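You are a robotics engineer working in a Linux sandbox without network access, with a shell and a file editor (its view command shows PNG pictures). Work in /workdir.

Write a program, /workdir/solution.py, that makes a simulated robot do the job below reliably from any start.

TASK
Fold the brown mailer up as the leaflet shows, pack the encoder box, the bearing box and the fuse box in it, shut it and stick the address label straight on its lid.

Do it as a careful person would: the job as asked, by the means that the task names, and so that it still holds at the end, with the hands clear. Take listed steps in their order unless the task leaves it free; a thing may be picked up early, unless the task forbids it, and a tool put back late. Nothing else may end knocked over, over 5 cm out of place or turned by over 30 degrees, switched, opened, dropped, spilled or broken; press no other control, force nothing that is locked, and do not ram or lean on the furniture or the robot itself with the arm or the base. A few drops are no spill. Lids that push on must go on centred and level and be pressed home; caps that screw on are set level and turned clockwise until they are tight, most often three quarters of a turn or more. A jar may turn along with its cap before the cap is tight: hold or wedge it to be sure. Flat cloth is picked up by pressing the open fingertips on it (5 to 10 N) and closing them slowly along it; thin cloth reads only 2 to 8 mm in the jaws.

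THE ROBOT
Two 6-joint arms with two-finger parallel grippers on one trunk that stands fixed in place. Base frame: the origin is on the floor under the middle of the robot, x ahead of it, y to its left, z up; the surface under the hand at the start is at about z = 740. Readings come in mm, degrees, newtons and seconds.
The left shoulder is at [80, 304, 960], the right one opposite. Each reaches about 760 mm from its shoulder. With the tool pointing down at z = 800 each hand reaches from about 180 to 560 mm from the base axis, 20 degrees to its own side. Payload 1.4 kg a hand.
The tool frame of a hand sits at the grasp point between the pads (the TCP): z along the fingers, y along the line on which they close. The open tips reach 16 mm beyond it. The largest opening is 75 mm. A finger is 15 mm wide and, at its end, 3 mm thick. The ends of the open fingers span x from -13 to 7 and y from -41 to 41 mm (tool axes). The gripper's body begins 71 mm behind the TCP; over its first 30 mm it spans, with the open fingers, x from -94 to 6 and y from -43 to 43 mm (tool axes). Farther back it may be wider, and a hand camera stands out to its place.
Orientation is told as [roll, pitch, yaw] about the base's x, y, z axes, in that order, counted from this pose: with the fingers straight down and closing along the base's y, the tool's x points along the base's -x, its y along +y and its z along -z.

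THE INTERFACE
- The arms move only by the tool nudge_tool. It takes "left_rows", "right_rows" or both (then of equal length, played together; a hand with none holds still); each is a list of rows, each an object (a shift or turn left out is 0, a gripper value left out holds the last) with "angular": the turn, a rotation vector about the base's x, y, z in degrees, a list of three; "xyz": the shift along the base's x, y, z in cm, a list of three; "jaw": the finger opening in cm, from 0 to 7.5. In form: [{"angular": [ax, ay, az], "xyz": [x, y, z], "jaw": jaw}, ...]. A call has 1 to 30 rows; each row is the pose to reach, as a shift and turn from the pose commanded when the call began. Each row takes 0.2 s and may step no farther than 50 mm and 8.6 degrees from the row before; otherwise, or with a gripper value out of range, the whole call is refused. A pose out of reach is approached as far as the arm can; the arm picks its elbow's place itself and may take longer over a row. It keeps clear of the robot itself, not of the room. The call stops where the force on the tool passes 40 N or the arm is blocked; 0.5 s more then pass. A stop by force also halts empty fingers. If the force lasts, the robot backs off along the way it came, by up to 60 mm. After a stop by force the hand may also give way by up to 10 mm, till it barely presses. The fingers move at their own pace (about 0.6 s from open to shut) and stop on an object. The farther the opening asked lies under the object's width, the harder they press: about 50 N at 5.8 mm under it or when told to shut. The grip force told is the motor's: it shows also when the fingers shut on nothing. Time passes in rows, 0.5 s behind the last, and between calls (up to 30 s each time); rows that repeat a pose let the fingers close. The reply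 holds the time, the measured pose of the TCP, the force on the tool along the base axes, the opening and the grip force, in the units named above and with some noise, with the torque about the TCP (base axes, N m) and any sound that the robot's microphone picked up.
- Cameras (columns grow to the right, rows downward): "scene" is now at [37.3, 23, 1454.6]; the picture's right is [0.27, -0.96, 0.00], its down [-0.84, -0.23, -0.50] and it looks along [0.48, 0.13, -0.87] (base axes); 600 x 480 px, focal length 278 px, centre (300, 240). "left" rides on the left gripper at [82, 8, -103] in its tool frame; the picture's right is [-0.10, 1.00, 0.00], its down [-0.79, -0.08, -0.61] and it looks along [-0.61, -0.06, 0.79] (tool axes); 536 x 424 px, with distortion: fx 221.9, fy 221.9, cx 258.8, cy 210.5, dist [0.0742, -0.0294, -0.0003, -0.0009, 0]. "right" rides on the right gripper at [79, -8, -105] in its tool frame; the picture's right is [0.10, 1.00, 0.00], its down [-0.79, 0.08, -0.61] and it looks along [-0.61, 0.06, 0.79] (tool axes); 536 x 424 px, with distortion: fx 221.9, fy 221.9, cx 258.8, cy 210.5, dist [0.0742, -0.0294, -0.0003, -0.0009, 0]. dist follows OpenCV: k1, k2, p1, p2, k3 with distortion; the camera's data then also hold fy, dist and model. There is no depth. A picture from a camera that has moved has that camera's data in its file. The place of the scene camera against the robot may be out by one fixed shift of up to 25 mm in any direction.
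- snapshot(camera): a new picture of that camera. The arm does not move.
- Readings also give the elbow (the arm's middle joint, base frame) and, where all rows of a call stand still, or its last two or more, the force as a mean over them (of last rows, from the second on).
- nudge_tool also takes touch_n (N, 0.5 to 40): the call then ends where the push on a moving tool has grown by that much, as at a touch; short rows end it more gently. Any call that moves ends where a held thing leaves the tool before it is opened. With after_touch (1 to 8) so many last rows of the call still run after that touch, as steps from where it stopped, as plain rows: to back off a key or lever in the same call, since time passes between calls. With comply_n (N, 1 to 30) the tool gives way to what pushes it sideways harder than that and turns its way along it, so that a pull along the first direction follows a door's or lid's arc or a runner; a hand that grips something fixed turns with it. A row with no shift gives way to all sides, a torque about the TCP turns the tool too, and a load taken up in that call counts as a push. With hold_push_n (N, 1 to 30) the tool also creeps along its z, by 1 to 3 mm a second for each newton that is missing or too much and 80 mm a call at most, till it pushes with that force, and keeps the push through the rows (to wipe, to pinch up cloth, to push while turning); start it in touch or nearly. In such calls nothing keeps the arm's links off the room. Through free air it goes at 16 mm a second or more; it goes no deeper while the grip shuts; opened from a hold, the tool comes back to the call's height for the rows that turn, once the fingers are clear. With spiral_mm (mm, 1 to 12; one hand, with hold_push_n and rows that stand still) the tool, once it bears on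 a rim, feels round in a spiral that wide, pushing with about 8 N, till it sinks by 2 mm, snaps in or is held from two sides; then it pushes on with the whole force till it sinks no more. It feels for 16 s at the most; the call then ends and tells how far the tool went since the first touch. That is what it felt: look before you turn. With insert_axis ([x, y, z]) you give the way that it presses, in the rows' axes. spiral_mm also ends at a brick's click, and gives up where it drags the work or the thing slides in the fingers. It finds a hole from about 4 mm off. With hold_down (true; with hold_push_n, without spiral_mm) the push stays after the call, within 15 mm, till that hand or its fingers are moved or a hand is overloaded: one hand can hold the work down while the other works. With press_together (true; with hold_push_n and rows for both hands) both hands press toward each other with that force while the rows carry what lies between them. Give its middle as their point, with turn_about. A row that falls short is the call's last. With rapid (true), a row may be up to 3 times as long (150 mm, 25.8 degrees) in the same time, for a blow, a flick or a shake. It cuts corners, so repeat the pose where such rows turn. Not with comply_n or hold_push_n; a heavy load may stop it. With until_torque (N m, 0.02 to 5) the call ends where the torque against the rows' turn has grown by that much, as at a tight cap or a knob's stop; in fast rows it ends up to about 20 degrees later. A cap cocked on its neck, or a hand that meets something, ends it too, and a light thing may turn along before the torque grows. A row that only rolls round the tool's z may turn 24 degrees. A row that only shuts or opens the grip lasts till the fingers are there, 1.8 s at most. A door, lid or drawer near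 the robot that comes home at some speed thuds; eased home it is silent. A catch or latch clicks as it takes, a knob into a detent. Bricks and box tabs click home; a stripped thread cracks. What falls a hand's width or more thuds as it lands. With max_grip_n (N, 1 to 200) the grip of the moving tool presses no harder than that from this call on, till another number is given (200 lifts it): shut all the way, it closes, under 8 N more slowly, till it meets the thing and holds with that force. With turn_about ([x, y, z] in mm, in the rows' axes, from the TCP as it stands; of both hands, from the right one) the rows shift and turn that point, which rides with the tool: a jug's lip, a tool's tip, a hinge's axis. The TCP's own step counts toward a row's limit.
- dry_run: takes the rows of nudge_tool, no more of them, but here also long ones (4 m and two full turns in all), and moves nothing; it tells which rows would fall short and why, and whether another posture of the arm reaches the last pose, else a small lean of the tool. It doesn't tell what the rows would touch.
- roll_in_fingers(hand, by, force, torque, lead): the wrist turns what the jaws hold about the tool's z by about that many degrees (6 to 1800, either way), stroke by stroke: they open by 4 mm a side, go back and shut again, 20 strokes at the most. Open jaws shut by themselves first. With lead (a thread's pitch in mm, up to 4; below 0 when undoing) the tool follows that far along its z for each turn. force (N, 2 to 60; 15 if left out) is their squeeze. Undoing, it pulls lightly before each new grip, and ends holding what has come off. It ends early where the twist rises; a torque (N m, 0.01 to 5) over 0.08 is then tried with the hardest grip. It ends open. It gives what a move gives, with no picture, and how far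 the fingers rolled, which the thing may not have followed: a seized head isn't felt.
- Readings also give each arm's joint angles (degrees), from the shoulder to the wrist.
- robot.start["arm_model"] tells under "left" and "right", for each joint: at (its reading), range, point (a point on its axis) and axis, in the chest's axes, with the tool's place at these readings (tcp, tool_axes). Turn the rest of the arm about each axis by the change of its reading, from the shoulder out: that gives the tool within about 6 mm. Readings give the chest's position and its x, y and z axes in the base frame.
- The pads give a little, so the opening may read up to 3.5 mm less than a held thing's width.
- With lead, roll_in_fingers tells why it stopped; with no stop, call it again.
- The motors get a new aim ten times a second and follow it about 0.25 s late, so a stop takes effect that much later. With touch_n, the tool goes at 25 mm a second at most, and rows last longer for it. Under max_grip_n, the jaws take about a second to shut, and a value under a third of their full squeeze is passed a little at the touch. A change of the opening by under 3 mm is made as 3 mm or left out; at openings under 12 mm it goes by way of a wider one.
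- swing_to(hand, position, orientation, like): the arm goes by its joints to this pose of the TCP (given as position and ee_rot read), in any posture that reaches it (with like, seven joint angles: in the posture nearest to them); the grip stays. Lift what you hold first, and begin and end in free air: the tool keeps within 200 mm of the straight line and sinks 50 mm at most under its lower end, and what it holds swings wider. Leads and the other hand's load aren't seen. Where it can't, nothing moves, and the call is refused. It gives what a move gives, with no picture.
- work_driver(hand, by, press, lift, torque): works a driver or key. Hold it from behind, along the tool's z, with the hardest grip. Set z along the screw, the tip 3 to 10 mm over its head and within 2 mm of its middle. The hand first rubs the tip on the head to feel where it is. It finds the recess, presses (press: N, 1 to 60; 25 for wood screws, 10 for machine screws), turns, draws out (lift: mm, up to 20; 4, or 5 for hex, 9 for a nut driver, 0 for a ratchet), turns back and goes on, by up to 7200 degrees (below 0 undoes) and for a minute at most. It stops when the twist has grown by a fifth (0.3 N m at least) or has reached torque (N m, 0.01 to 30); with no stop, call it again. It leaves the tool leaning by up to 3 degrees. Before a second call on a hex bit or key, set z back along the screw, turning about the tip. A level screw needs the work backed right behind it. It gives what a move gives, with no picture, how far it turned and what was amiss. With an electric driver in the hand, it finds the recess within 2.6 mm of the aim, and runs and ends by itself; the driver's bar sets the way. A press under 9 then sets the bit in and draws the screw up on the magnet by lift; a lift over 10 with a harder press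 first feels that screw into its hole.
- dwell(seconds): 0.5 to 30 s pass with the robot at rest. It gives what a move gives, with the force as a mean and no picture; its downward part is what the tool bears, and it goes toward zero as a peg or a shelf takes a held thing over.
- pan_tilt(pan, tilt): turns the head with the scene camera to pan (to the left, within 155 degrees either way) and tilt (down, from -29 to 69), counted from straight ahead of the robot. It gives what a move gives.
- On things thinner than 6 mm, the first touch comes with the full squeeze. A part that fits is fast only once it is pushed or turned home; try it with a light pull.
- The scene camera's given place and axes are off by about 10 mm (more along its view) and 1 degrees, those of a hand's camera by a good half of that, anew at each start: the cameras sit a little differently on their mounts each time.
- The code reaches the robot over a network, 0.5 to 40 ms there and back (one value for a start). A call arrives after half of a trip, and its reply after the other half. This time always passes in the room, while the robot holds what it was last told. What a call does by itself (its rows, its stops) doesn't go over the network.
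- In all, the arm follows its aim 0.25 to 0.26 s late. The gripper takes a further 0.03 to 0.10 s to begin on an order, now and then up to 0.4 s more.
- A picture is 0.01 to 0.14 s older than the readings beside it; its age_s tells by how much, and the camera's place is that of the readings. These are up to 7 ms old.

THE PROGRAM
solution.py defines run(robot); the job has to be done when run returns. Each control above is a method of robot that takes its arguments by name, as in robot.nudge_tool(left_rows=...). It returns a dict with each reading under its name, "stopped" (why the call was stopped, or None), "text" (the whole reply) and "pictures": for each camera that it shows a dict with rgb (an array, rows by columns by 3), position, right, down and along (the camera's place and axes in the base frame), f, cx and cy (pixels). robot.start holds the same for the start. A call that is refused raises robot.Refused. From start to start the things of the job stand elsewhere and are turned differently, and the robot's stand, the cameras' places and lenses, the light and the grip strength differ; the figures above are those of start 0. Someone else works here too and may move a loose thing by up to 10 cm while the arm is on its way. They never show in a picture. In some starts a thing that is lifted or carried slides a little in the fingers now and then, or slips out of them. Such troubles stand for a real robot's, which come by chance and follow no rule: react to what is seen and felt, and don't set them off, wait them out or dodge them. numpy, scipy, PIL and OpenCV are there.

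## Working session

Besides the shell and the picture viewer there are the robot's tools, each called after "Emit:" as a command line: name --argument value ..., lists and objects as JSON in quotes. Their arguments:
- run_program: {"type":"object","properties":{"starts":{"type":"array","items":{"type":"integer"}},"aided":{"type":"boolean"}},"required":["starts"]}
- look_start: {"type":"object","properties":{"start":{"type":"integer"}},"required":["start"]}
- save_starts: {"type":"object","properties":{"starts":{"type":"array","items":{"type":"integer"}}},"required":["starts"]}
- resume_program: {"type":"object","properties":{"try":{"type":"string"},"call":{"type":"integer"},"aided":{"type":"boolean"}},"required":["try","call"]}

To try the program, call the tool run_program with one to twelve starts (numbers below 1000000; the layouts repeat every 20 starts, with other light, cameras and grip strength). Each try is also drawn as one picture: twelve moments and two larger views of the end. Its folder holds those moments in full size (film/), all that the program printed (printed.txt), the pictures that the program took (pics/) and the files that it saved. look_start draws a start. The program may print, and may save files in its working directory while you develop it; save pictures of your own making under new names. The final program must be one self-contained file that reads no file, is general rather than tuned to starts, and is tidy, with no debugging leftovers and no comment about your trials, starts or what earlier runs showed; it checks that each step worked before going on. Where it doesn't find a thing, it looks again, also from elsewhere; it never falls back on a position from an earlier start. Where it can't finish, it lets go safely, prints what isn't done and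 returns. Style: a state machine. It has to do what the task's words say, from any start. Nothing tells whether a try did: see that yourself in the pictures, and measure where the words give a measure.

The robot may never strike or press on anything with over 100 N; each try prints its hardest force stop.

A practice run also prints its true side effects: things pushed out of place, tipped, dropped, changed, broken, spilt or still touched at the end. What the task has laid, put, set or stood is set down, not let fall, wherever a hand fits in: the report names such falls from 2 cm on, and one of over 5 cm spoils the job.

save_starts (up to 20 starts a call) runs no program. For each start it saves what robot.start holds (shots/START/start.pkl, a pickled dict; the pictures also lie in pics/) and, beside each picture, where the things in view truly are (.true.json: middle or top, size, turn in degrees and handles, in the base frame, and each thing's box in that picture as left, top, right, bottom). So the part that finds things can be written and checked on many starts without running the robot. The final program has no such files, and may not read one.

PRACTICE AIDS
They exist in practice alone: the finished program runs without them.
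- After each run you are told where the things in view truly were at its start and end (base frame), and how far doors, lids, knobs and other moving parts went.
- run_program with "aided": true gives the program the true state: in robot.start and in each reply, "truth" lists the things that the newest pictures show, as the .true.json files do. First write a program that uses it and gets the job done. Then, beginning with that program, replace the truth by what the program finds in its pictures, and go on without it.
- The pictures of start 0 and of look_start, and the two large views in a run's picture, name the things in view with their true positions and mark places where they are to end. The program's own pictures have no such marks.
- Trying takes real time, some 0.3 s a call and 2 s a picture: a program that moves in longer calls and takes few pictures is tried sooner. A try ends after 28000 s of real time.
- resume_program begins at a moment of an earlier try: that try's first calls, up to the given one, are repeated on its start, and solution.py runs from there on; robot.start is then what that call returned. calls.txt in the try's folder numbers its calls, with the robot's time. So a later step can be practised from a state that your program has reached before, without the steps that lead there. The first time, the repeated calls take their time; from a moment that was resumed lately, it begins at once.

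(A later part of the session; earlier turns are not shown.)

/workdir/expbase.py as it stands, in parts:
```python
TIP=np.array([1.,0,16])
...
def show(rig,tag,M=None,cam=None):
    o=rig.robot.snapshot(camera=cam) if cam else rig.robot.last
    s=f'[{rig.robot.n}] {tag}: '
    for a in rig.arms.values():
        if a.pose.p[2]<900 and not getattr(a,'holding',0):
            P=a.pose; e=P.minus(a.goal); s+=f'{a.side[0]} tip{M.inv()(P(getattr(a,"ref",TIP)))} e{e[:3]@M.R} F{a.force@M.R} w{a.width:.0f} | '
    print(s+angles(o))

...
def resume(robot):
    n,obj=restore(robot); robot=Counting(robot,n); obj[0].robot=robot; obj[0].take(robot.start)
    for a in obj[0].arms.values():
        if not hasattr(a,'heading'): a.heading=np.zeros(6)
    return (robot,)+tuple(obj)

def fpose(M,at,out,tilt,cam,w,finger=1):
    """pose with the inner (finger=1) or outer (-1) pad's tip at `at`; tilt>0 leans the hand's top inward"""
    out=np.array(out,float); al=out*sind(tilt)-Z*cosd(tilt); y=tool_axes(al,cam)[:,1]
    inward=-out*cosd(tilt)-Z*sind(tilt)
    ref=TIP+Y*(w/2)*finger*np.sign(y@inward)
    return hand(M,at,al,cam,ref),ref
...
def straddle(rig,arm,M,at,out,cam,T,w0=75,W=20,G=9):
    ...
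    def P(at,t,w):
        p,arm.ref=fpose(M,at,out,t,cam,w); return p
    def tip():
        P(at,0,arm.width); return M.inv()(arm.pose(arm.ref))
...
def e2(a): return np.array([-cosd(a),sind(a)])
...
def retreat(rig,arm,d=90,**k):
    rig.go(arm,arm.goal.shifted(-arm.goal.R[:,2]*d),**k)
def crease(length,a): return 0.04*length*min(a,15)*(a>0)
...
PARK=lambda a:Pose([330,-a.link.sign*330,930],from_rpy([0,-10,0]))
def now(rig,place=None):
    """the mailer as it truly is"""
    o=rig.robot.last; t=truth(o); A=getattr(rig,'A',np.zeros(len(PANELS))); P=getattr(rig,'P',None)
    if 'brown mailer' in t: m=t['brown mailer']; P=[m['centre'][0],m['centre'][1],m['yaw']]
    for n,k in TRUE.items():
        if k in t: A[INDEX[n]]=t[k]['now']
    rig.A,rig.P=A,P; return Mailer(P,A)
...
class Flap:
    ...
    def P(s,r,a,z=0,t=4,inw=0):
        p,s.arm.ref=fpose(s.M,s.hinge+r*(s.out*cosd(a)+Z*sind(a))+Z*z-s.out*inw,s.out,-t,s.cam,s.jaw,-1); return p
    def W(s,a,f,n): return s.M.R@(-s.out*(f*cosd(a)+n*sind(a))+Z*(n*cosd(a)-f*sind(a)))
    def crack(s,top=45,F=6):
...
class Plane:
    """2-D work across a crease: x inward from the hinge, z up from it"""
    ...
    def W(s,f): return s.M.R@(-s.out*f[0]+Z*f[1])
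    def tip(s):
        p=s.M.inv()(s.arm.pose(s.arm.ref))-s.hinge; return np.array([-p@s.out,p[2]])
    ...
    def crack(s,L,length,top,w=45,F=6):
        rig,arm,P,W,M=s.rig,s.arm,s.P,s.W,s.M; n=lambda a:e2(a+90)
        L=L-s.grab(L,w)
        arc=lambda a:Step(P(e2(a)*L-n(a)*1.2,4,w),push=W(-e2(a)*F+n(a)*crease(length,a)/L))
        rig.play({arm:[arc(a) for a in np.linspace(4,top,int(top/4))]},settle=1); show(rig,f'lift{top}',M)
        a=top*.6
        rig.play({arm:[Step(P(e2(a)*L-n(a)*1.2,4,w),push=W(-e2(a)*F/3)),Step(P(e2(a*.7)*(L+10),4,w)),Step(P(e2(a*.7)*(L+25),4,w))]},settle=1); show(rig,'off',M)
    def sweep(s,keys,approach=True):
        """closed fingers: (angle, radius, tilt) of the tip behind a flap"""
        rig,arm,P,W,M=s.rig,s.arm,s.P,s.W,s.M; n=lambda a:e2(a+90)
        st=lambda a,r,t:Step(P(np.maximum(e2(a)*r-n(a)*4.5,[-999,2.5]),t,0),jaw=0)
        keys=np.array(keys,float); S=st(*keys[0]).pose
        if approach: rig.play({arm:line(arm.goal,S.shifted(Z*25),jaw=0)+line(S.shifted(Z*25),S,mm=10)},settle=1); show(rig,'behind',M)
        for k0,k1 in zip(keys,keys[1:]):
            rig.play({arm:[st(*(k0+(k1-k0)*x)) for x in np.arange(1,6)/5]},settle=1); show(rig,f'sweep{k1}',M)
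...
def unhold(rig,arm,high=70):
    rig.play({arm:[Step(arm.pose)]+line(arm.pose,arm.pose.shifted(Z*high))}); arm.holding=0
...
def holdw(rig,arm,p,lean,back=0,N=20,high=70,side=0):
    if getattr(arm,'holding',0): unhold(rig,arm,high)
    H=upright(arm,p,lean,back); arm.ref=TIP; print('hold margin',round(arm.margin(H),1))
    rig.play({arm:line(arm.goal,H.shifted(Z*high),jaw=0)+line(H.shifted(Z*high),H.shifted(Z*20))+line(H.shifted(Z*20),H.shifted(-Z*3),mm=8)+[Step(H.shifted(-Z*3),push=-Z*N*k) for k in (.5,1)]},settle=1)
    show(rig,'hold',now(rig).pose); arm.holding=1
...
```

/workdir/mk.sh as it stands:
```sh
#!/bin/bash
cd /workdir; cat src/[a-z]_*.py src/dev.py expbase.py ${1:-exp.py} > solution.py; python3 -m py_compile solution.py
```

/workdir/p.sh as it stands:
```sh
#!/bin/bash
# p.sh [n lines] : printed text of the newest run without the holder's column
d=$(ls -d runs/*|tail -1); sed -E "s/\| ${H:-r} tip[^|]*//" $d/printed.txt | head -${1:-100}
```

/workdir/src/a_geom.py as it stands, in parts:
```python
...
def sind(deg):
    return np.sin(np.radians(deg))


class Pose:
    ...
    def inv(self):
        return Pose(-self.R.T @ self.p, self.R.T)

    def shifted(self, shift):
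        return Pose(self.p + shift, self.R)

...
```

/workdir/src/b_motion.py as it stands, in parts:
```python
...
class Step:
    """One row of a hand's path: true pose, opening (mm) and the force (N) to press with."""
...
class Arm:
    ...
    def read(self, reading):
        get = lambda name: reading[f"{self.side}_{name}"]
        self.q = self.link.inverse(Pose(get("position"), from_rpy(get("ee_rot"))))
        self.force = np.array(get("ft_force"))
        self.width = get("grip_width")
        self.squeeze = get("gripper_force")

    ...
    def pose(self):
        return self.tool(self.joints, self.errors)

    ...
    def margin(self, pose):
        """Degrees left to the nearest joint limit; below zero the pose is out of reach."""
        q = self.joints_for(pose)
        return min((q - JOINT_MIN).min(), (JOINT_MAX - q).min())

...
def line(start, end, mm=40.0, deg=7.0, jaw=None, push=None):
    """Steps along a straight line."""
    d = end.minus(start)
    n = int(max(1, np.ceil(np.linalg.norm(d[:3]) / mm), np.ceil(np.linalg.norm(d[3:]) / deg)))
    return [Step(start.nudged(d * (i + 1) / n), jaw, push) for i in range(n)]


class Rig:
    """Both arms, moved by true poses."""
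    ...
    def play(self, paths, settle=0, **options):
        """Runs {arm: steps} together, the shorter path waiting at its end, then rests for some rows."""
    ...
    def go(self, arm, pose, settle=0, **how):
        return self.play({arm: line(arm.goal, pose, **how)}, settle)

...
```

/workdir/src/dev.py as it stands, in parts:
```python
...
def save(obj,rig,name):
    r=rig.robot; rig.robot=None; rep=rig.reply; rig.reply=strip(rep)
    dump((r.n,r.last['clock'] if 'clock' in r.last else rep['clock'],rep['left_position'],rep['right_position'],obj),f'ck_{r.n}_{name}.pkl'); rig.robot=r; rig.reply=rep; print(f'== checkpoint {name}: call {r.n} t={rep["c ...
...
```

```bash
cd /workdir && cat > exp.py <<'EOF'
def run(robot):
    robot,rig,*M=resume(robot); L,R=rig.left,rig.right
    M=now(rig).pose
    rig.go(L,PARK(L))
    straddle(rig,R,M,(0,-42,0),-Y,-X,40,W=12,G=9); show(rig,'off',M)
    M=now(rig).pose
    holdw(rig,R,M([0,-36,0]),40)
    save((rig,M),rig,'cracked')
    p=Plane(rig,L,M,(0,46.5),Y,cam=-X)
    p.crack(228.5,170,48,w=45,F=3.5)
    save((rig,M),rig,'cracked2')
    p.sweep([(14,205,30),(45,205,38),(75,200,42),(90,140,42),(100,65,38),(135,62,25),(100,62,30),(65,62,50)])
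    retreat(rig,L,40); show(rig,'off',M,'scene')
    save((rig,M),rig,'back')
EOF
./mk.sh
```

```text
(no output)
```

Emit:
resume_program --try "051_start4" --call 39 --aided true

```text
start 4: the program ran to its end; ended at 103 s after 23 calls; force stops 2, the hardest at 40 N; side effects: parcel front is still touched; picture: runs/053_start4/film.png
truly, at the start (base frame, mm): brown mailer middle [381.0, 39.0, 741.0], turned -94.0 degrees; encoder box middle [578.0, 373.0, 748.0], turned 28.0 degrees; brown mailer inside top [385.0, 39.0, 743.0], turned -94.0 degrees; bearing box middle [576.0, 457.0, 748.0], turned 180.0 degrees; fuse box middle [517.0, 258.0, 748.0], turned -120.0 degrees; address label middle [377.0, -287.0, 815.0], turned -67.0 degrees; label feeder middle [420.0, -268.0, 777.0], turned -67.0 degrees; brown mailer right inner wall middle [368.0, -165.0, 741.0], turned to -0.0 degrees (shut 90.0, open 0.0); brown mailer right wall top middle [371.0, -126.0, 741.0], turned to -0.0 degrees (shut 90.0, open 0.0); brown mailer right outer wall middle [373.0, -86.0, 741.0], turned to -0.0 degrees (shut 90.0, open 0.0); brown mailer right front ear middle [293.0, -61.0, 741.0], turned to -0.0 degrees (shut 90.0, open 0.0); brown mailer right back ear middle [456.0, -71.0, 741.0], turned to 0.0 degrees (shut 90.0, open 0.0); brown mailer left inner wall middle [394.0, 242.0, 741.0], turned to -0.0 degrees (shut 90.0, open 0.0); brown mailer right lid wing middle [537.0, -74.0, 741.0], turned to 0.0 degrees (shut 90.0, open 0.0)
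truly, at the end (base frame, mm): brown mailer middle [431.0, 116.0, 741.0], turned -9.0 degrees; encoder box middle [589.0, 381.0, 748.0], turned 19.0 degrees; brown mailer inside top [432.0, 120.0, 743.0], turned -9.0 degrees; bearing box middle [576.0, 457.0, 748.0], turned 180.0 degrees; fuse box middle [422.0, 434.0, 748.0], turned 177.0 degrees; address label middle [377.0, -287.0, 815.0], turned -67.0 degrees; brown mailer front wall middle [419.0, 34.0, 741.0], turned to 0.0 degrees (shut 90.0, open 0.0); brown mailer back wall middle [444.0, 198.0, 742.0], turned to -0.0 degrees (shut 90.0, open 0.0); brown mailer left front ear middle [315.0, 52.0, 742.0], turned to 1.1 degrees (shut 90.0, open 0.0); brown mailer right front ear middle [523.0, 20.0, 742.0], turned to 1.2 degrees (shut 90.0, open 0.0); brown mailer right back ear middle [548.0, 180.0, 742.0], turned to 0.2 degrees (shut 90.0, open 0.0); brown mailer left back ear middle [340.0, 212.0, 742.0], turned to 0.6 degrees (shut 90.0, open 0.0); brown mailer right outer wall middle [555.0, 97.0, 742.0], turned to 0.1 degrees (shut 90.0, open 0.0); brown mailer left outer wall middle [308.0, 135.0, 742.0], turned to 0.0 degrees (shut 90.0, open 0.0); brown mailer lid middle [456.0, 279.0, 741.0], turned to -0.0 degrees (shut 90.0, open 0.0); brown mailer right lid wing middle [558.0, 261.0, 742.0], turned to 0.2 degrees (shut 90.0, open 0.0)
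truly, parts that move: brown mailer right inner wall turns from 90 (shut) to 0 (open) degrees: -0 at the start, -0 to -0 on the way, -0 at the end; brown mailer right wall top turns from 90 (shut) to 0 (open) degrees: -0 at the start, -0.1 to 0.1 on the way, -0.1 at the end; brown mailer right outer wall turns from 90 (shut) to 0 (open) degrees: -0 at the start, -0 to 0.2 on the way, 0.1 at the end; brown mailer right front ear turns from 90 (shut) to 0 (open) degrees: -0 at the start, -0 to 1.4 on the way, 1.2 at the end; brown mailer right back ear turns from 90 (shut) to 0 (open) degrees: 0 at the start, 0 to 0.2 on the way, 0.2 at the end; brown mailer left inner wall turns from 90 (shut) to 0 (open) degrees: -0 at the start, -0 to -0 on the way, -0 at the end; brown mailer right lid wing turns from 90 (shut) to 0 (open) degrees: 0 at the start, 0 to 0.2 on the way, 0.2 at the end; brown mailer left back ear turns from 90 (shut) to 0 (open) degrees: 0.6 at the start, 0.6 to 0.6 on the way, 0.6 at the end
arm was blocked; the commanded pose is now the measured one ['right hand out of reach, approached as far as the arm can: row 1 (row 1: joint 3 at its end (1 is at the shoulder); short by 6.0 mm and 2.0 degrees)']
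[47] hold: r tip[  0.3 -69.2 -12.9] e[0. 0. 0.] F[0.2 0.3 1.6] w0 | M[433, 118, 742] -9 t0 Lfe=1 Rfe=1
== checkpoint cracked: call 47 t=78.5
[49] down: l tip[  2.4 276.9  -3.5] e[ 2.7 -4.7 -0.4] F[-3.1 -1.7  8.8] w45 | M[433, 119, 742] -8 t0 Lfe=1 Rfe=1
[50] edge: l tip[  1.3 276.5  -4.6] e[ 1.8  1.6 -1.9] F[2.3 7.  4. ] w46 | M[432, 117, 742] -9 t0 Lfe=1 Rfe=1
[51] lift48: M[432, 117, 741] -9 t0 Lfe=1 Rfe=1
[52] off: l tip[ -2.6 279.5  74.4] e[ -1.9  -5.6 -11.1] F[-6.8 -4.2 -1. ] w45 | M[432, 117, 741] -9 t0 Lfe=1 Rfe=1
== checkpoint cracked2: call 52 t=89.4
[53] behind: l tip[  6.4 245.7  26.6] e[  6.2  -0.9 -17.1] F[ 0.6 -1.1  2.2] w0 | M[432, 117, 741] -9 t0 Lfe=1 Rfe=1
[54] sweep[ 45. 205.  38.]: l tip[ 71.  214.7 116.6] e[ 67.1  18.5 -22.9] F[ 2.8  1.  -0.3] w0 | M[432, 117, 741] -9 t0 Lfe=1 Rfe=1
[55] sweep[ 75. 200.  42.]: M[432, 117, 741] -9 t0 Lfe=1 Rfe=1
[56] sweep[ 90. 140.  42.]: l tip[ -0.8  42.9 127.9] e[ -0.4  -7.8 -10.9] F[6.2 2.6 0.2] w0 | M[432, 116, 741] -9 t0 Lfe=1 Rfe=1
[57] sweep[100.  65.  38.]: l tip[-0.2 32.6 51.7] e[  0.1  -6.7 -11.9] F[1.3 1.  1.3] w0 | M[431, 116, 741] -9 t0 Lfe=1 Rfe=1
call cut short: None ['left hand out of reach, approached as far as the arm can: row 5 (row 5: the arm would meet the other arm; short by 9.0 mm and 3.0 degrees)']
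[58] sweep[135.  62.  25.]: l tip[-0.8  2.9 41.1] e[0. 0. 0.] F[ 6.5  0.9 -1.2] w0 | M[431, 116, 741] -9 t0 Lfe=1 Rfe=1
call cut short: None ['left hand out of reach, approached as far as the arm can: row 1 (row 1: the arm would meet the other arm; short by 23.0 mm and 5.0 degrees)']
[59] sweep[100.  62.  30.]: l tip[-0.5  3.1 40.9] e[0. 0. 0.] F[ 6.1  1.  -0.5] w0 | M[431, 116, 741] -9 t0 Lfe=1 Rfe=1
call cut short: None ['left hand out of reach, approached as far as the arm can: row 1 (row 1: the arm would meet the other arm; short by 14.0 mm and 2.0 degrees)']
[60] sweep[65. 62. 50.]: l tip[ 2.3 13.  43. ] e[0. 0. 0.] F[ 4.9 -1.4 -1.9] w0 | M[431, 116, 741] -9 t0 Lfe=1 Rfe=1
call cut short: None ['left hand out of reach, approached as far as the arm can: row 1 (row 1: the arm would meet the other arm; short by 30.0 mm and 1.0 degrees)']
[62] off: l tip[ 3.2 12.8 44.5] e[0. 0. 0.] F[ 6.7  0.3 -1.3] w0 | M[431, 116, 741] -9 t0 Lfe=1 Rfe=1
== checkpoint back: call 62 t=103.0
```

```bash
cd /workdir && H=x ./p.sh 14
```

```text
restored /workdir/runs/051_start4/ck_39_spun.pkl 0.2
[44] squeezed: r tip[ -0.8 -57.9  -1.2] e[-0.4 -0.6  0. ] F[-0.1  1.7  4.4] w46 | M[380, 60, 742] -12 t0 Lfe=1 Rfe=1
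call cut short: stopped in row 12 (right hand): the force on the tool passed its limit at 40 N (the readings are from after the stop); the commanded pose is now the measured one []
[45] tilt: r tip[51.5 34.3 17.4] e[0. 0. 0.] F[2.  2.2 4.9] w8 | M[421, 98, 742] -10 t0 Lfe=1 Rfe=1
call cut short: stopped in row 4 (right hand): the force on the tool passed its limit at 40 N (the readings are from after the stop); the commanded pose is now the measured one []
[46] off: r tip[58.5 19.3 15.1] e[0. 0. 0.] F[-12.8 -24.2   8.3] w55 | M[437, 132, 742] -8 t0 Lfe=1 Rfe=1
hold margin 56.0
call cut short: stopped in row 2 (right hand): the arm was blocked; the commanded pose is now the measured one ['right hand out of reach, approached as far as the arm can: row 1 (row 1: joint 3 at its end (1 is at the shoulder); short by 6.0 mm and 2.0 degrees)']
[47] hold: r tip[  0.3 -69.2 -12.9] e[0. 0. 0.] F[0.2 0.3 1.6] w0 | M[433, 118, 742] -9 t0 Lfe=1 Rfe=1
== checkpoint cracked: call 47 t=78.5
[49] down: l tip[  2.4 276.9  -3.5] e[ 2.7 -4.7 -0.4] F[-3.1 -1.7  8.8] w45 | M[433, 119, 742] -8 t0 Lfe=1 Rfe=1
[50] edge: l tip[  1.3 276.5  -4.6] e[ 1.8  1.6 -1.9] F[2.3 7.  4. ] w46 | M[432, 117, 742] -9 t0 Lfe=1 Rfe=1
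[51] lift48: M[432, 117, 741] -9 t0 Lfe=1 Rfe=1
[52] off: l tip[ -2.6 279.5  74.4] e[ -1.9  -5.6 -11.1] F[-6.8 -4.2 -1. ] w45 | M[432, 117, 741] -9 t0 Lfe=1 Rfe=1
```

View /workdir/runs/053_start4/film.png

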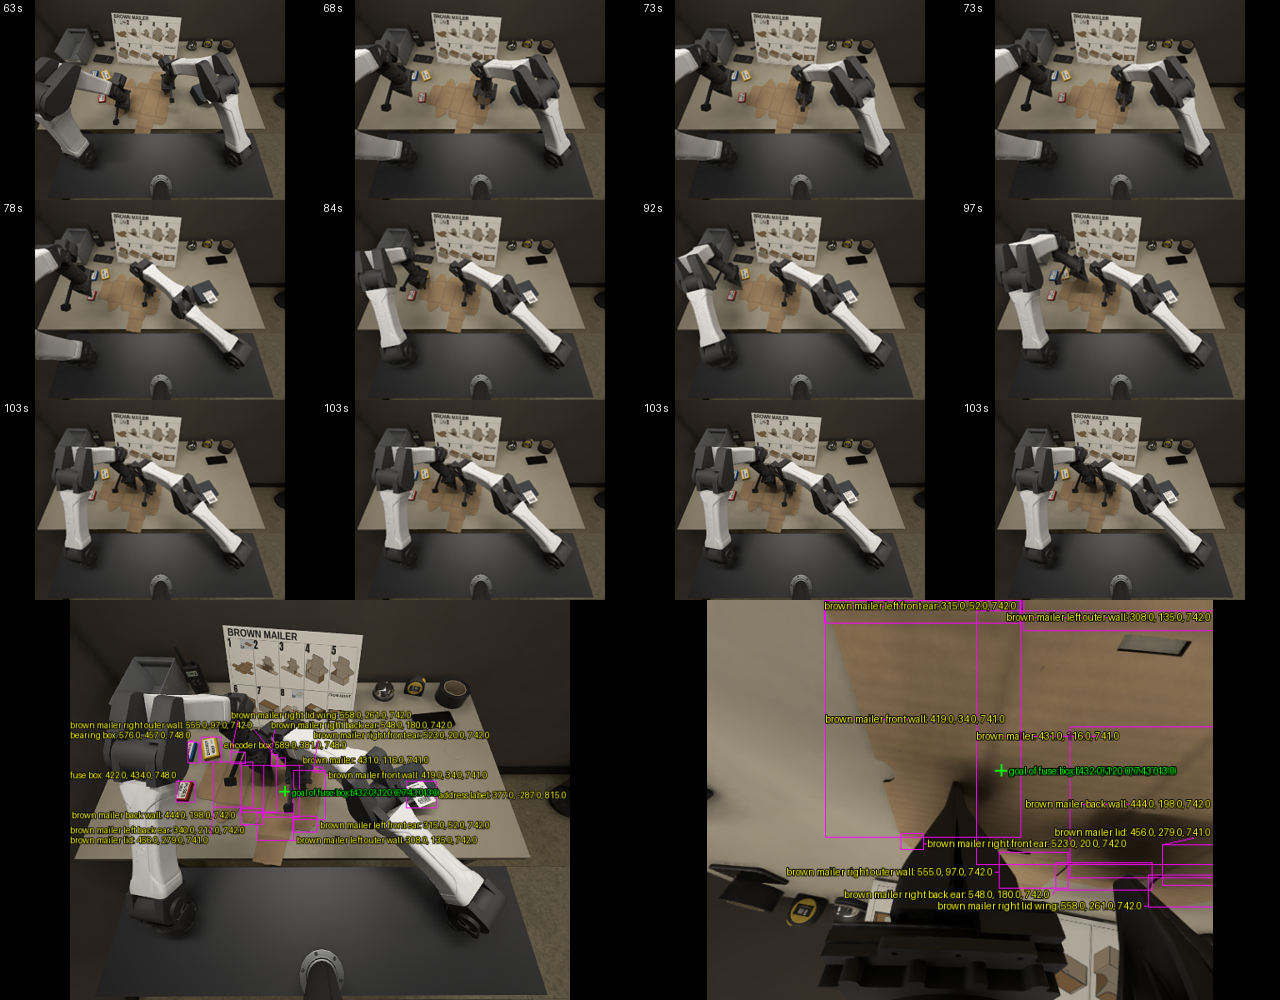

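```bash
cd /workdir && cat >> expbase.py <<'EOF'
_play=Rig.play
def _guarded(self,paths,settle=0,**k):
    for a,st in paths.items():
        m=min(a.margin(s.pose) for s in st)
        if m<1.5: print('OUT OF REACH',a.side,round(m,1),st[-1].pose.p); raise SystemExit
    if not _play(self,paths,settle,**k) and not getattr(self,'soft',0): raise SystemExit
    return True
Rig.play=_guarded
def run(robot):
    try: main(robot)
    except SystemExit: print('aborted')
EOF
cat > exp.py <<'EOF'
def main(robot):
    robot,rig,*M=resume(robot); L,R=rig.left,rig.right
    M=now(rig).pose
    holdw(rig,L,M([20,25,0]),35,N=25)
    for t,F,dn in ((4,6,1),(4,9,2),(4,12,3),(0,9,2),(12,9,2),(22,9,2),(-8,9,2)):
        M=now(rig).pose; print('--- t,F',t,F)
        s=Plane(rig,R,M,(28,-46.5),-Y,cam=-X); P,W=s.P,s.W; n=lambda a:e2(a+90); z0=-1.5+3*max(sind(t),0)-.3; Lr=72.5; w=45 if t>=0 else 12
        at=lambda r,z=z0:P((-r,z),t,w)
        rig.play({R:line(R.goal,at(Lr+9,12),jaw=w)},settle=1)
        rig.play({R:line(R.goal,at(Lr+7),mm=5)+[Step(at(Lr+7),push=W((0,-4)))]},settle=1)
        rig.play({R:[Step(at(Lr+4),push=W((F*.4,-4))),Step(at(Lr+1),push=W((F*.7,-4)))]+[Step(at(Lr),push=W((F,-k))) for k in (4,dn+1,dn)]},settle=1); show(rig,'edge',M)
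        for a0,a1 in ((0,4),(4,8),(8,13)):
            rig.play({R:[Step(P(e2(a)*Lr+n(a)*z0,t,w),push=W(-e2(a)*F+n(a)*crease(170,a)/Lr)) for a in np.linspace(a0,a1,3)[1:]]},settle=1); show(rig,f'lift{a1}',M)
            if s.tip()[0]>-55: break
        rig.play({R:[Step(R.pose),Step(R.pose.shifted(Z*8))]+line(R.pose.shifted(Z*8),at(Lr+12,20))})
EOF
./mk.sh
```

```text
(no output)
```

Emit:
resume_program --try "051_start4" --call 39 --aided true

```text
start 4: the program ran to its end; ended at 85 s after 13 calls; force stops 0; side effects: parcel is still touched; parcel front is still touched; picture: runs/054_start4/film.png
truly, at the start (base frame, mm): brown mailer middle [381.0, 39.0, 741.0], turned -94.0 degrees; encoder box middle [578.0, 373.0, 748.0], turned 28.0 degrees; brown mailer inside top [385.0, 39.0, 743.0], turned -94.0 degrees; bearing box middle [576.0, 457.0, 748.0], turned 180.0 degrees; fuse box middle [517.0, 258.0, 748.0], turned -120.0 degrees; address label middle [377.0, -287.0, 815.0], turned -67.0 degrees; label feeder middle [420.0, -268.0, 777.0], turned -67.0 degrees; brown mailer right inner wall middle [368.0, -165.0, 741.0], turned to -0.0 degrees (shut 90.0, open 0.0); brown mailer right wall top middle [371.0, -126.0, 741.0], turned to -0.0 degrees (shut 90.0, open 0.0); brown mailer right outer wall middle [373.0, -86.0, 741.0], turned to -0.0 degrees (shut 90.0, open 0.0); brown mailer right front ear middle [293.0, -61.0, 741.0], turned to -0.0 degrees (shut 90.0, open 0.0); brown mailer right back ear middle [456.0, -71.0, 741.0], turned to 0.0 degrees (shut 90.0, open 0.0); brown mailer left inner wall middle [394.0, 242.0, 741.0], turned to -0.0 degrees (shut 90.0, open 0.0); brown mailer right lid wing middle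 [537.0, -74.0, 741.0], turned to 0.0 degrees (shut 90.0, open 0.0)
truly, at the end (base frame, mm): brown mailer middle [379.0, 59.0, 741.0], turned -12.0 degrees; encoder box middle [578.0, 373.0, 748.0], turned 28.0 degrees; brown mailer inside top [380.0, 63.0, 743.0], turned -12.0 degrees; bearing box middle [576.0, 457.0, 748.0], turned 180.0 degrees; fuse box middle [408.0, 365.0, 748.0], turned -173.0 degrees; address label middle [377.0, -287.0, 815.0], turned -67.0 degrees; brown mailer front wall middle [362.0, -22.0, 743.0], turned to 2.6 degrees (shut 90.0, open 0.0); brown mailer back wall middle [397.0, 140.0, 741.0], turned to 0.0 degrees (shut 90.0, open 0.0); brown mailer right front ear middle [465.0, -43.0, 743.0], turned to 0.1 degrees (shut 90.0, open 0.0); brown mailer right back ear middle [500.0, 116.0, 742.0], turned to 0.2 degrees (shut 90.0, open 0.0); brown mailer right outer wall middle [501.0, 32.0, 742.0], turned to 0.0 degrees (shut 90.0, open 0.0); brown mailer lid middle [415.0, 220.0, 742.0], turned to 0.0 degrees (shut 90.0, open 0.0); brown mailer left back ear middle [294.0, 161.0, 742.0], turned to 0.6 degrees (shut 90.0, open 0.0); brown mailer left front ear middle [259.0, 2.0, 743.0], turned to 0.4 degrees (shut 90.0, open 0.0); brown mailer left outer wall middle [257.0, 86.0, 742.0], turned to 0.0 degrees (shut 90.0, open 0.0); brown mailer right wall top middle [540.0, 23.0, 742.0], turned to 0.1 degrees (shut 90.0, open 0.0)
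truly, parts that move: brown mailer right inner wall turns from 90 (shut) to 0 (open) degrees: -0 at the start, -0 to -0 on the way, -0 at the end; brown mailer right wall top turns from 90 (shut) to 0 (open) degrees: -0 at the start, -0 to 0.1 on the way, 0.1 at the end; brown mailer right outer wall turns from 90 (shut) to 0 (open) degrees: -0 at the start, -0 to -0 on the way, 0 at the end; brown mailer right front ear turns from 90 (shut) to 0 (open) degrees: -0 at the start, -0 to 0.1 on the way, 0.1 at the end; brown mailer right back ear turns from 90 (shut) to 0 (open) degrees: 0 at the start, 0 to 0.2 on the way, 0.2 at the end; brown mailer left inner wall turns from 90 (shut) to 0 (open) degrees: -0 at the start, -0 to -0 on the way, -0 at the end; brown mailer right lid wing turns from 90 (shut) to 0 (open) degrees: 0 at the start, 0 to 0.2 on the way, 0.2 at the end; brown mailer left back ear turns from 90 (shut) to 0 (open) degrees: 0.6 at the start, 0.6 to 0.6 on the way, 0.6 at the end
restored /workdir/runs/051_start4/ck_39_spun.pkl 0.2
hold margin 53.3
[40] hold: l tip[18.7 27.3  2.3] e[-0.6  0.9  5.3] F[-3.5  1.5 29.3] w0 | r tip[ 72.7 -71.2  78.7] e[2.3 2.5 9.8] F[-0.4 -0.1 -0.8] w0 | M[379, 59, 741] -13 t0 
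--- t,F 4 6
[43] edge: r tip[  27.  -118.9   -3.8] e[-1.   0.1 -0.7] F[-4.  -7.9  0. ] w46 | M[379, 59, 741] -13 t0 
[44] lift4: r tip[  27.5 -119.7   -2.6] e[-0.5 -0.7 -4.6] F[-0.6 -3.9 -3.1] w46 | M[379, 59, 741] -13 t0 
[45] lift8: r tip[  27.6 -119.7    1.4] e[-0.4 -1.1 -5.8] F[ 0.1 -3.1 -4.6] w46 | M[379, 59, 741] -13 t0 F=4
[46] lift13: r tip[  27.6 -118.9    6.6] e[-0.4 -1.3 -6.8] F[-1.2 -3.9 -4.5] w46 | M[379, 59, 741] -13 t0 F=8
--- t,F 4 9
[50] edge: r tip[  28.  -119.    -3.4] e[-0.  -0.1 -0.2] F[ -2.1 -10.8   1.5] w46 | M[379, 59, 741] -13 t0 
[51] lift4: r tip[  28.6 -119.9   -1.7] e[ 0.6 -0.9 -3.7] F[-0.7 -7.2 -3.8] w46 | M[379, 59, 741] -12 t0 F=1
call cut short: stopped in row 3 (right hand): the arm was blocked (hand on something outside); the commanded pose is now the measured one []
aborted
```

```bash
cd /workdir && cat > exp.py <<'EOF'
def main(robot):
    robot,rig,*M=resume(robot); L,R=rig.left,rig.right
    M=now(rig).pose
    holdw(rig,L,M([20,25,0]),35,N=20)
    Plane(rig,R,M,(28,-46.5),-Y,cam=-X).crack(72.5,170,52,w=45,F=6.5)
    unhold(rig,L); rig.go(L,PARK(L))
    M=now(rig).pose
    holdw(rig,R,M([0,-30,0]),35)
    save((rig,M),rig,'cracked')
    p=Plane(rig,L,M,(0,46.5),Y,cam=-X)
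    p.crack(228.5,170,48,w=45,F=3.5)
    save((rig,M),rig,'cracked2')
    p.sweep([(14,205,30),(45,205,38),(75,200,42),(90,140,42),(100,65,40),(130,62,35),(100,62,35),(65,62,50)])
    retreat(rig,L,40); show(rig,'off',M,'scene')
    save((rig,M),rig,'back')
EOF
./mk.sh
```

```text
(no output)
```

Emit:
resume_program --try "051_start4" --call 39 --aided true

```text
start 4: the program ran to its end; ended at 112 s after 24 calls; force stops 0; side effects: parcel is still touched; picture: runs/055_start4/film.png
truly, at the start (base frame, mm): brown mailer middle [381.0, 39.0, 741.0], turned -94.0 degrees; encoder box middle [578.0, 373.0, 748.0], turned 28.0 degrees; brown mailer inside top [385.0, 39.0, 743.0], turned -94.0 degrees; bearing box middle [576.0, 457.0, 748.0], turned 180.0 degrees; fuse box middle [517.0, 258.0, 748.0], turned -120.0 degrees; address label middle [377.0, -287.0, 815.0], turned -67.0 degrees; label feeder middle [420.0, -268.0, 777.0], turned -67.0 degrees; brown mailer right inner wall middle [368.0, -165.0, 741.0], turned to -0.0 degrees (shut 90.0, open 0.0); brown mailer right wall top middle [371.0, -126.0, 741.0], turned to -0.0 degrees (shut 90.0, open 0.0); brown mailer right outer wall middle [373.0, -86.0, 741.0], turned to -0.0 degrees (shut 90.0, open 0.0); brown mailer right front ear middle [293.0, -61.0, 741.0], turned to -0.0 degrees (shut 90.0, open 0.0); brown mailer right back ear middle [456.0, -71.0, 741.0], turned to 0.0 degrees (shut 90.0, open 0.0); brown mailer left inner wall middle [394.0, 242.0, 741.0], turned to -0.0 degrees (shut 90.0, open 0.0); brown mailer right lid wing middle [537.0, -74.0, 741.0], turned to 0.0 degrees (shut 90.0, open 0.0)
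truly, at the end (base frame, mm): brown mailer middle [379.0, 59.0, 741.0], turned -12.0 degrees; encoder box middle [578.0, 373.0, 748.0], turned 28.0 degrees; brown mailer inside top [380.0, 63.0, 743.0], turned -12.0 degrees; bearing box middle [576.0, 457.0, 748.0], turned 180.0 degrees; fuse box middle [408.0, 365.0, 748.0], turned -173.0 degrees; address label middle [377.0, -287.0, 815.0], turned -67.0 degrees; brown mailer front wall middle [361.0, -22.0, 742.0], turned to 0.4 degrees (shut 90.0, open 0.0); brown mailer back wall middle [397.0, 140.0, 742.0], turned to 0.5 degrees (shut 90.0, open 0.0); brown mailer lid middle [415.0, 220.0, 742.0], turned to -0.9 degrees (shut 90.0, open 0.0); brown mailer right front ear middle [464.0, -43.0, 742.0], turned to 0.1 degrees (shut 90.0, open 0.0); brown mailer left front ear middle [259.0, 2.0, 742.0], turned to 0.4 degrees (shut 90.0, open 0.0); brown mailer right outer wall middle [501.0, 32.0, 742.0], turned to 0.0 degrees (shut 90.0, open 0.0); brown mailer left outer wall middle [257.0, 86.0, 742.0], turned to 0.0 degrees (shut 90.0, open 0.0); brown mailer right lid wing middle [515.0, 196.0, 742.0], turned to 0.0 degrees (shut 90.0, open 0.0); brown mailer right back ear middle [499.0, 116.0, 742.0], turned to 0.2 degrees (shut 90.0, open 0.0); brown mailer left lid wing middle [313.0, 240.0, 742.0], turned to 0.3 degrees (shut 90.0, open 0.0)
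truly, parts that move: brown mailer right inner wall turns from 90 (shut) to 0 (open) degrees: -0 at the start, -0 to -0 on the way, -0 at the end; brown mailer right wall top turns from 90 (shut) to 0 (open) degrees: -0 at the start, -0 to 0.1 on the way, 0.1 at the end; brown mailer right outer wall turns from 90 (shut) to 0 (open) degrees: -0 at the start, -0 to -0 on the way, 0 at the end; brown mailer right front ear turns from 90 (shut) to 0 (open) degrees: -0 at the start, -0 to 0.1 on the way, 0.1 at the end; brown mailer right back ear turns from 90 (shut) to 0 (open) degrees: 0 at the start, 0 to 0.2 on the way, 0.2 at the end; brown mailer left inner wall turns from 90 (shut) to 0 (open) degrees: -0 at the start, -0 to -0 on the way, -0 at the end; brown mailer right lid wing turns from 90 (shut) to 0 (open) degrees: 0 at the start, 0 to 0.2 on the way, 0 at the end; brown mailer left back ear turns from 90 (shut) to 0 (open) degrees: 0.6 at the start, 0.5 to 0.6 on the way, 0.5 at the end
restored /workdir/runs/051_start4/ck_39_spun.pkl 0.2
hold margin 53.3
[40] hold: l tip[19.  27.6  2.7] e[-0.3  1.2  5.8] F[-2.3  1.2 23.8] w0 | r tip[ 72.7 -71.2  78.7] e[2.3 2.5 9.8] F[-0.4 -0.1 -0.8] w0 | M[379, 59, 741] -13 t0 
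[42] down: r tip[  25.8 -129.4   -4.2] e[-2.  -3.3 -1.7] F[1.9 0.7 5.7] w45 | M[379, 59, 741] -13 t0 
[43] edge: r tip[  26.5 -120.3   -3.3] e[-1.4 -1.2 -0.7] F[-3.7 -9.2  0.1] w46 | M[379, 59, 741] -13 t0 
[44] lift52: r tip[ 31.3 -67.5  49.8] e[ 3.  23.7 -4.2] F[-3.9 -5.8  0.8] w45 | M[379, 59, 741] -12 t0 
[45] off: r tip[  27.3 -138.1   35.8] e[-0.6 -0.   0.7] F[ 3.5  4.2 -1.1] w45 | M[379, 59, 741] -12 t0 
hold margin 59.3
[48] hold: r tip[ -4.7 -32.1  -2.4] e[-4.5 -2.   0.7] F[ 1.3  1.7 18.8] w0 | M[379, 59, 741] -12 t0 
== checkpoint cracked: call 48 t=85.5
[50] down: l tip[  1.  282.4  -3.4] e[ 0.9  0.3 -0.8] F[2.5 0.8 6.8] w46 | M[379, 59, 741] -12 t0 
[51] edge: l tip[  0.4 276.2  -4. ] e[ 0.5  1.2 -1.3] F[2.9 6.1 0.3] w46 | M[379, 59, 741] -12 t0 
[52] lift48: M[379, 59, 741] -12 t0 
[53] off: l tip[ -2.4 285.7  86.6] e[-2.1  0.4  0.6] F[-6.4 -2.5  0.2] w46 | M[379, 59, 741] -12 t0 Lid=-1 T=1
== checkpoint cracked2: call 53 t=96.2
[54] behind: l tip[ -0.2 248.4  41.7] e[-0.1  1.7 -2. ] F[ 0.1 -0.3  2.2] w0 | M[379, 59, 741] -12 t0 Lid=-1 T=1
[55] sweep[ 45. 205.  38.]: l tip[ -0.7 193.  142.1] e[-0.7 -1.7  1.9] F[-0.9  0.4 -1.6] w0 | M[379, 59, 741] -12 t0 Lid=-1 T=1
[56] sweep[ 75. 200.  42.]: M[379, 59, 741] -12 t0 
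[57] sweep[ 90. 140.  42.]: l tip[  0.3  51.  135.4] e[ 0.4 -0.1 -3. ] F[-0.4  1.3  2.6] w0 | M[379, 59, 741] -12 t0 
[58] sweep[100.  65.  40.]: l tip[ 0.6 40.4 62.2] e[ 0.6  0.9 -1.2] F[0.4 1.3 0.8] w0 | M[379, 59, 741] -12 t0 Lid=-1
[59] sweep[130.  62.  35.]: l tip[ 1.8  9.3 48.9] e[ 1.7 -0.8 -0. ] F[0.1 0.2 0.4] w0 | M[379, 59, 741] -12 t0 Lid=-1
[60] sweep[100.  62.  35.]: l tip[-2.8 41.6 57.4] e[-2.6  1.3 -2.9] F[-1.8 -1.1 -2.6] w0 | M[379, 59, 741] -12 t0 Lid=-1
[61] sweep[65. 62. 50.]: l tip[-1.  77.8 52.3] e[-0.9  0.9 -0.4] F[-5.5 -2.   2.1] w0 | M[379, 59, 741] -12 t0 Lid=-1
[63] off: l tip[  4.  109.   78.6] e[3.8 1.7 0.1] F[-1.4 -0.6 -2. ] w0 | M[379, 59, 741] -12 t0 Lid=-1
== checkpoint back: call 63 t=112.0
```

```bash
cd /workdir && cat >> expbase.py <<'EOF'
def strad(rig,arm,M,edge,out,cam,T,gap=5,W=22,G=8,t0=-2.6,back=True):
    """edge: (u,v) of the flap's edge; the outer pad lands gap outside it"""
    out=np.array(out,float); at=np.array([*edge,0.])-out*(75-gap); W=-Z*W
    def P(at,t,w):
        p,arm.ref=fpose(M,at,out,t,cam,w); return p
    def tip():
        P(at,0,arm.width); return M.inv()(arm.pose(arm.ref))
    def sh(tag): show(rig,f'{tag} sq{arm.squeeze:.1f} w{arm.width:.1f} tilt{np.degrees(np.arcsin((M.R@out)@arm.pose.R[:,2])):.1f}',M)
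    rig.play({arm:line(arm.goal,P(at+Z*45,t0,75),jaw=75)+line(P(at+Z*45,t0,75),P(at+Z*12,t0,75),mm=20)},settle=1)
    rig.play({arm:line(arm.goal,P(at,t0,75),mm=5)+[Step(P(at,t0,75),push=W*k) for k in (.3,.5)]},settle=1); sh('down')
    rig.play({arm:[Step(arm.goal,jaw=75-gap-5,push=W*.5)]*2},settle=2,max_grip_n=G); sh('met')
    w=arm.width; p=tip(); p[2]=0
    rig.play({arm:[Step(P(p,t0,w),push=W),Step(P(p,t0+1.5,w),push=W),Step(P(p,t0+3,w),jaw=w-9,push=W)]},settle=2); sh('firm')
    A=np.linspace(3,T,12)
    for i in (0,4,8): rig.play({arm:[Step(P(p,t,w),push=W) for t in A[i:i+4]]},settle=1); sh(f'tilt{A[i+3]:.0f}')
    rig.play({arm:[Step(P(p,T,w),push=W*.5),Step(P(p+Z,T,w),jaw=75)]+line(P(p+Z,T,w),P(p+Z*45+out*5,T*.7,w),mm=15)},max_grip_n=200); sh('off')
    arm.ref=TIP
EOF
cat > exp.py <<'EOF'
def main(robot):
    robot,rig,*M=resume(robot); L,R=rig.left,rig.right
    rig.go(R,PARK(R))
    strad(rig,L,now(rig).pose,(0,275),Y,-X,42)
    rig.go(L,L.goal.shifted(Z*30))
    strad(rig,L,now(rig).pose,(0,-108),-Y,-X,42,gap=7)
    show(rig,'off',now(rig).pose,'scene')
    save((rig,M),rig,'cracked')
EOF
./mk.sh
```

```text
(no output)
```

Emit:
resume_program --try "051_start4" --call 39 --aided true

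```text
start 4: the program ran to its end; ended at 94 s after 18 calls; force stops 1, the hardest at 40 N; side effects: parcel front is still touched; picture: runs/056_start4/film.png
truly, at the start (base frame, mm): brown mailer middle [381.0, 39.0, 741.0], turned -94.0 degrees; encoder box middle [578.0, 373.0, 748.0], turned 28.0 degrees; brown mailer inside top [385.0, 39.0, 743.0], turned -94.0 degrees; bearing box middle [576.0, 457.0, 748.0], turned 180.0 degrees; fuse box middle [517.0, 258.0, 748.0], turned -120.0 degrees; address label middle [377.0, -287.0, 815.0], turned -67.0 degrees; label feeder middle [420.0, -268.0, 777.0], turned -67.0 degrees; brown mailer right inner wall middle [368.0, -165.0, 741.0], turned to -0.0 degrees (shut 90.0, open 0.0); brown mailer right wall top middle [371.0, -126.0, 741.0], turned to -0.0 degrees (shut 90.0, open 0.0); brown mailer right outer wall middle [373.0, -86.0, 741.0], turned to -0.0 degrees (shut 90.0, open 0.0); brown mailer right front ear middle [293.0, -61.0, 741.0], turned to -0.0 degrees (shut 90.0, open 0.0); brown mailer right back ear middle [456.0, -71.0, 741.0], turned to 0.0 degrees (shut 90.0, open 0.0); brown mailer left inner wall middle [394.0, 242.0, 741.0], turned to -0.0 degrees (shut 90.0, open 0.0); brown mailer right lid wing middle [537.0, -74.0, 741.0], turned to 0.0 degrees (shut 90.0, open 0.0)
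truly, at the end (base frame, mm): brown mailer middle [382.0, 62.0, 741.0], turned -12.0 degrees; encoder box middle [578.0, 373.0, 748.0], turned 28.0 degrees; brown mailer inside top [382.0, 66.0, 743.0], turned -12.0 degrees; bearing box middle [576.0, 457.0, 748.0], turned 180.0 degrees; fuse box middle [408.0, 365.0, 748.0], turned -174.0 degrees; address label middle [377.0, -287.0, 815.0], turned -67.0 degrees; brown mailer front wall middle [367.0, -9.0, 767.0], turned to 44.0 degrees (shut 90.0, open 0.0); brown mailer right front ear middle [470.0, -29.0, 766.0], turned to 0.2 degrees (shut 90.0, open 0.0); brown mailer left front ear middle [264.0, 13.0, 766.0], turned to 0.4 degrees (shut 90.0, open 0.0); brown mailer right outer wall middle [504.0, 37.0, 742.0], turned to 0.3 degrees (shut 90.0, open 0.0); brown mailer left outer wall middle [259.0, 87.0, 742.0], turned to 0.2 degrees (shut 90.0, open 0.0); brown mailer back wall middle [398.0, 144.0, 742.0], turned to 0.1 degrees (shut 90.0, open 0.0); brown mailer right wall top middle [543.0, 29.0, 742.0], turned to -0.0 degrees (shut 90.0, open 0.0); brown mailer left wall top middle [220.0, 95.0, 742.0], turned to 0.0 degrees (shut 90.0, open 0.0); brown mailer right back ear middle [501.0, 121.0, 742.0], turned to 0.2 degrees (shut 90.0, open 0.0); brown mailer left back ear middle [295.0, 163.0, 742.0], turned to 0.6 degrees (shut 90.0, open 0.0)
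truly, parts that move: brown mailer right inner wall turns from 90 (shut) to 0 (open) degrees: -0 at the start, -0 to -0 on the way, -0 at the end; brown mailer right wall top turns from 90 (shut) to 0 (open) degrees: -0 at the start, -0 to 0.1 on the way, -0 at the end; brown mailer right outer wall turns from 90 (shut) to 0 (open) degrees: -0 at the start, -0 to 0.3 on the way, 0.3 at the end; brown mailer right front ear turns from 90 (shut) to 0 (open) degrees: -0 at the start, -0 to 0.2 on the way, 0.2 at the end; brown mailer right back ear turns from 90 (shut) to 0 (open) degrees: 0 at the start, 0 to 0.2 on the way, 0.2 at the end; brown mailer left inner wall turns from 90 (shut) to 0 (open) degrees: -0 at the start, -0 to -0 on the way, -0 at the end; brown mailer right lid wing turns from 90 (shut) to 0 (open) degrees: 0 at the start, 0 to 0.2 on the way, 0.2 at the end; brown mailer left back ear turns from 90 (shut) to 0 (open) degrees: 0.6 at the start, 0.6 to 0.6 on the way, 0.6 at the end
restored /workdir/runs/051_start4/ck_39_spun.pkl 0.2
[42] down sq0.1 w74.7 tilt-2.9: l tip[  1.5 204.8   1. ] e[ 1.4 -0.1  0.8] F[ 0.  -1.6 10.3] w75 | M[379, 60, 742] -12 t0 
[43] met sq6.8 w67.0 tilt-2.5: l tip[  1.3 206.2   0.2] e[1.3 1.2 0.3] F[3.3 1.3 9.5] w67 | M[379, 61, 742] -13 t0 
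[44] firm sq6.5 w66.9 tilt-1.6: l tip[  1.2 210.2   0.8] e[-0.3  0.6 -0.4] F[ 2.3  4.4 21.5] w67 | M[379, 61, 742] -13 t0 T=1
[45] tilt14 sq11.6 w64.3 tilt11.6: l tip[  1.3 210.8   1.2] e[-0.2  1.5  0.2] F[ 3.2  3.1 22.6] w64 | M[379, 61, 742] -13 t0 T=14
[46] tilt28 sq9.1 w64.0 tilt26.1: l tip[  1.2 210.5   1.4] e[-0.   1.2  0.7] F[-5.3  4.4 22.9] w64 | M[379, 60, 742] -13 t0 T=29
[47] tilt42 sq6.3 w63.6 tilt40.6: l tip[  1.1 210.3   1.8] e[-0.1  1.   1.4] F[-4.   2.8 23.8] w64 | M[379, 60, 742] -13 t0 T=43
[48] off sq0.1 w74.5 tilt30.1: l tip[  0.5 218.6  48.1] e[-1.1  3.   3.4] F[-1.1 -1.  -1.4] w74 | M[380, 59, 742] -13 t0 T=16
[51] down sq0.1 w74.4 tilt-2.6: l tip[  1.6 -39.    1.4] e[1.6 1.  1.4] F[ 0.7  0.2 11.1] w74 | M[380, 59, 742] -13 t0 
[52] met sq1.1 w63.4 tilt-2.2: l tip[  1.7 -40.5   0.1] e[ 1.6 -0.4  0.4] F[-3.2  0.9  8.9] w63 | M[380, 60, 742] -12 t0 
[53] firm sq10.6 w61.2 tilt-1.5: l tip[  1.2 -47.1   1.3] e[-1.1 -1.3  0.2] F[ 1.  -5.5 22. ] w61 | M[380, 61, 742] -12 t0 F=1
[54] tilt14 sq10.3 w61.0 tilt11.0: l tip[  1.7 -46.7   1.8] e[-0.6 -1.4  0.5] F[ 1.5 -4.1 22.1] w61 | M[381, 61, 741] -12 t0 F=14
[55] tilt28 sq10.4 w61.0 tilt25.5: l tip[  1.2 -45.7   1.5] e[-1.1 -0.6  0.7] F[ 1.5 -2.9 23.8] w61 | M[381, 61, 741] -12 t0 F=28
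[56] tilt42 sq10.0 w61.0 tilt40.6: l tip[  0.7 -45.5   2.2] e[-1.4 -0.   1.9] F[-0.2 -0.  26.4] w61 | M[381, 61, 741] -12 t0 F=43
call cut short: stopped in row 2 (left hand): the force on the tool passed its limit at 40 N (the readings are from after the stop); the commanded pose is now the measured one []
aborted
```

```bash
cd /workdir && python3 - <<'EOF'
s=open('expbase.py').read()
s=s.replace("""    rig.play({arm:[Step(P(p,T,w),push=W*.5),Step(P(p+Z,T,w),jaw=75)]+line(P(p+Z,T,w),P(p+Z*45+out*5,T*.7,w),mm=15)},max_grip_n=200); sh('off')""",
"""    w=arm.width; w2=min(75,w+7)
    rig.play({arm:[Step(P(p,T,w),push=W*.5),Step(P(p+Z,T,w)),Step(P(p+Z*4,T,w2),jaw=w2),Step(P(p+Z*6,T,w2))]+line(P(p+Z*6,T,w2),P(p+Z*45+out*5,T*.7,w2),mm=15)},max_grip_n=200); sh('off')""")
open('expbase.py','w').write(s)
EOF
cat > exp.py <<'EOF'
def main(robot):
    robot,rig,*M=resume(robot); L,R=rig.left,rig.right
    rig.go(R,PARK(R))
    strad(rig,L,now(rig).pose,(0,275),Y,-X,42)
    rig.go(L,L.goal.shifted(Z*30))
    strad(rig,L,now(rig).pose,(0,-108),-Y,-X,45,gap=7)
    rig.go(L,L.goal.shifted(Z*30+Y*200))
    M=now(rig).pose
    holdw(rig,R,M([0,-25,0]),33)
    save((rig,M),rig,'cracked')
    p=Plane(rig,L,M,(0,46.5),Y,cam=-X)
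    p.sweep([(0,245,38),(0,213,38),(35,205,38),(75,200,42),(90,140,42),(100,65,40),(128,62,35),(100,62,35),(65,62,50)])
    retreat(rig,L,40); show(rig,'off',M,'scene')
    save((rig,M),rig,'back')
EOF
./mk.sh
```

```text
(no output)
```

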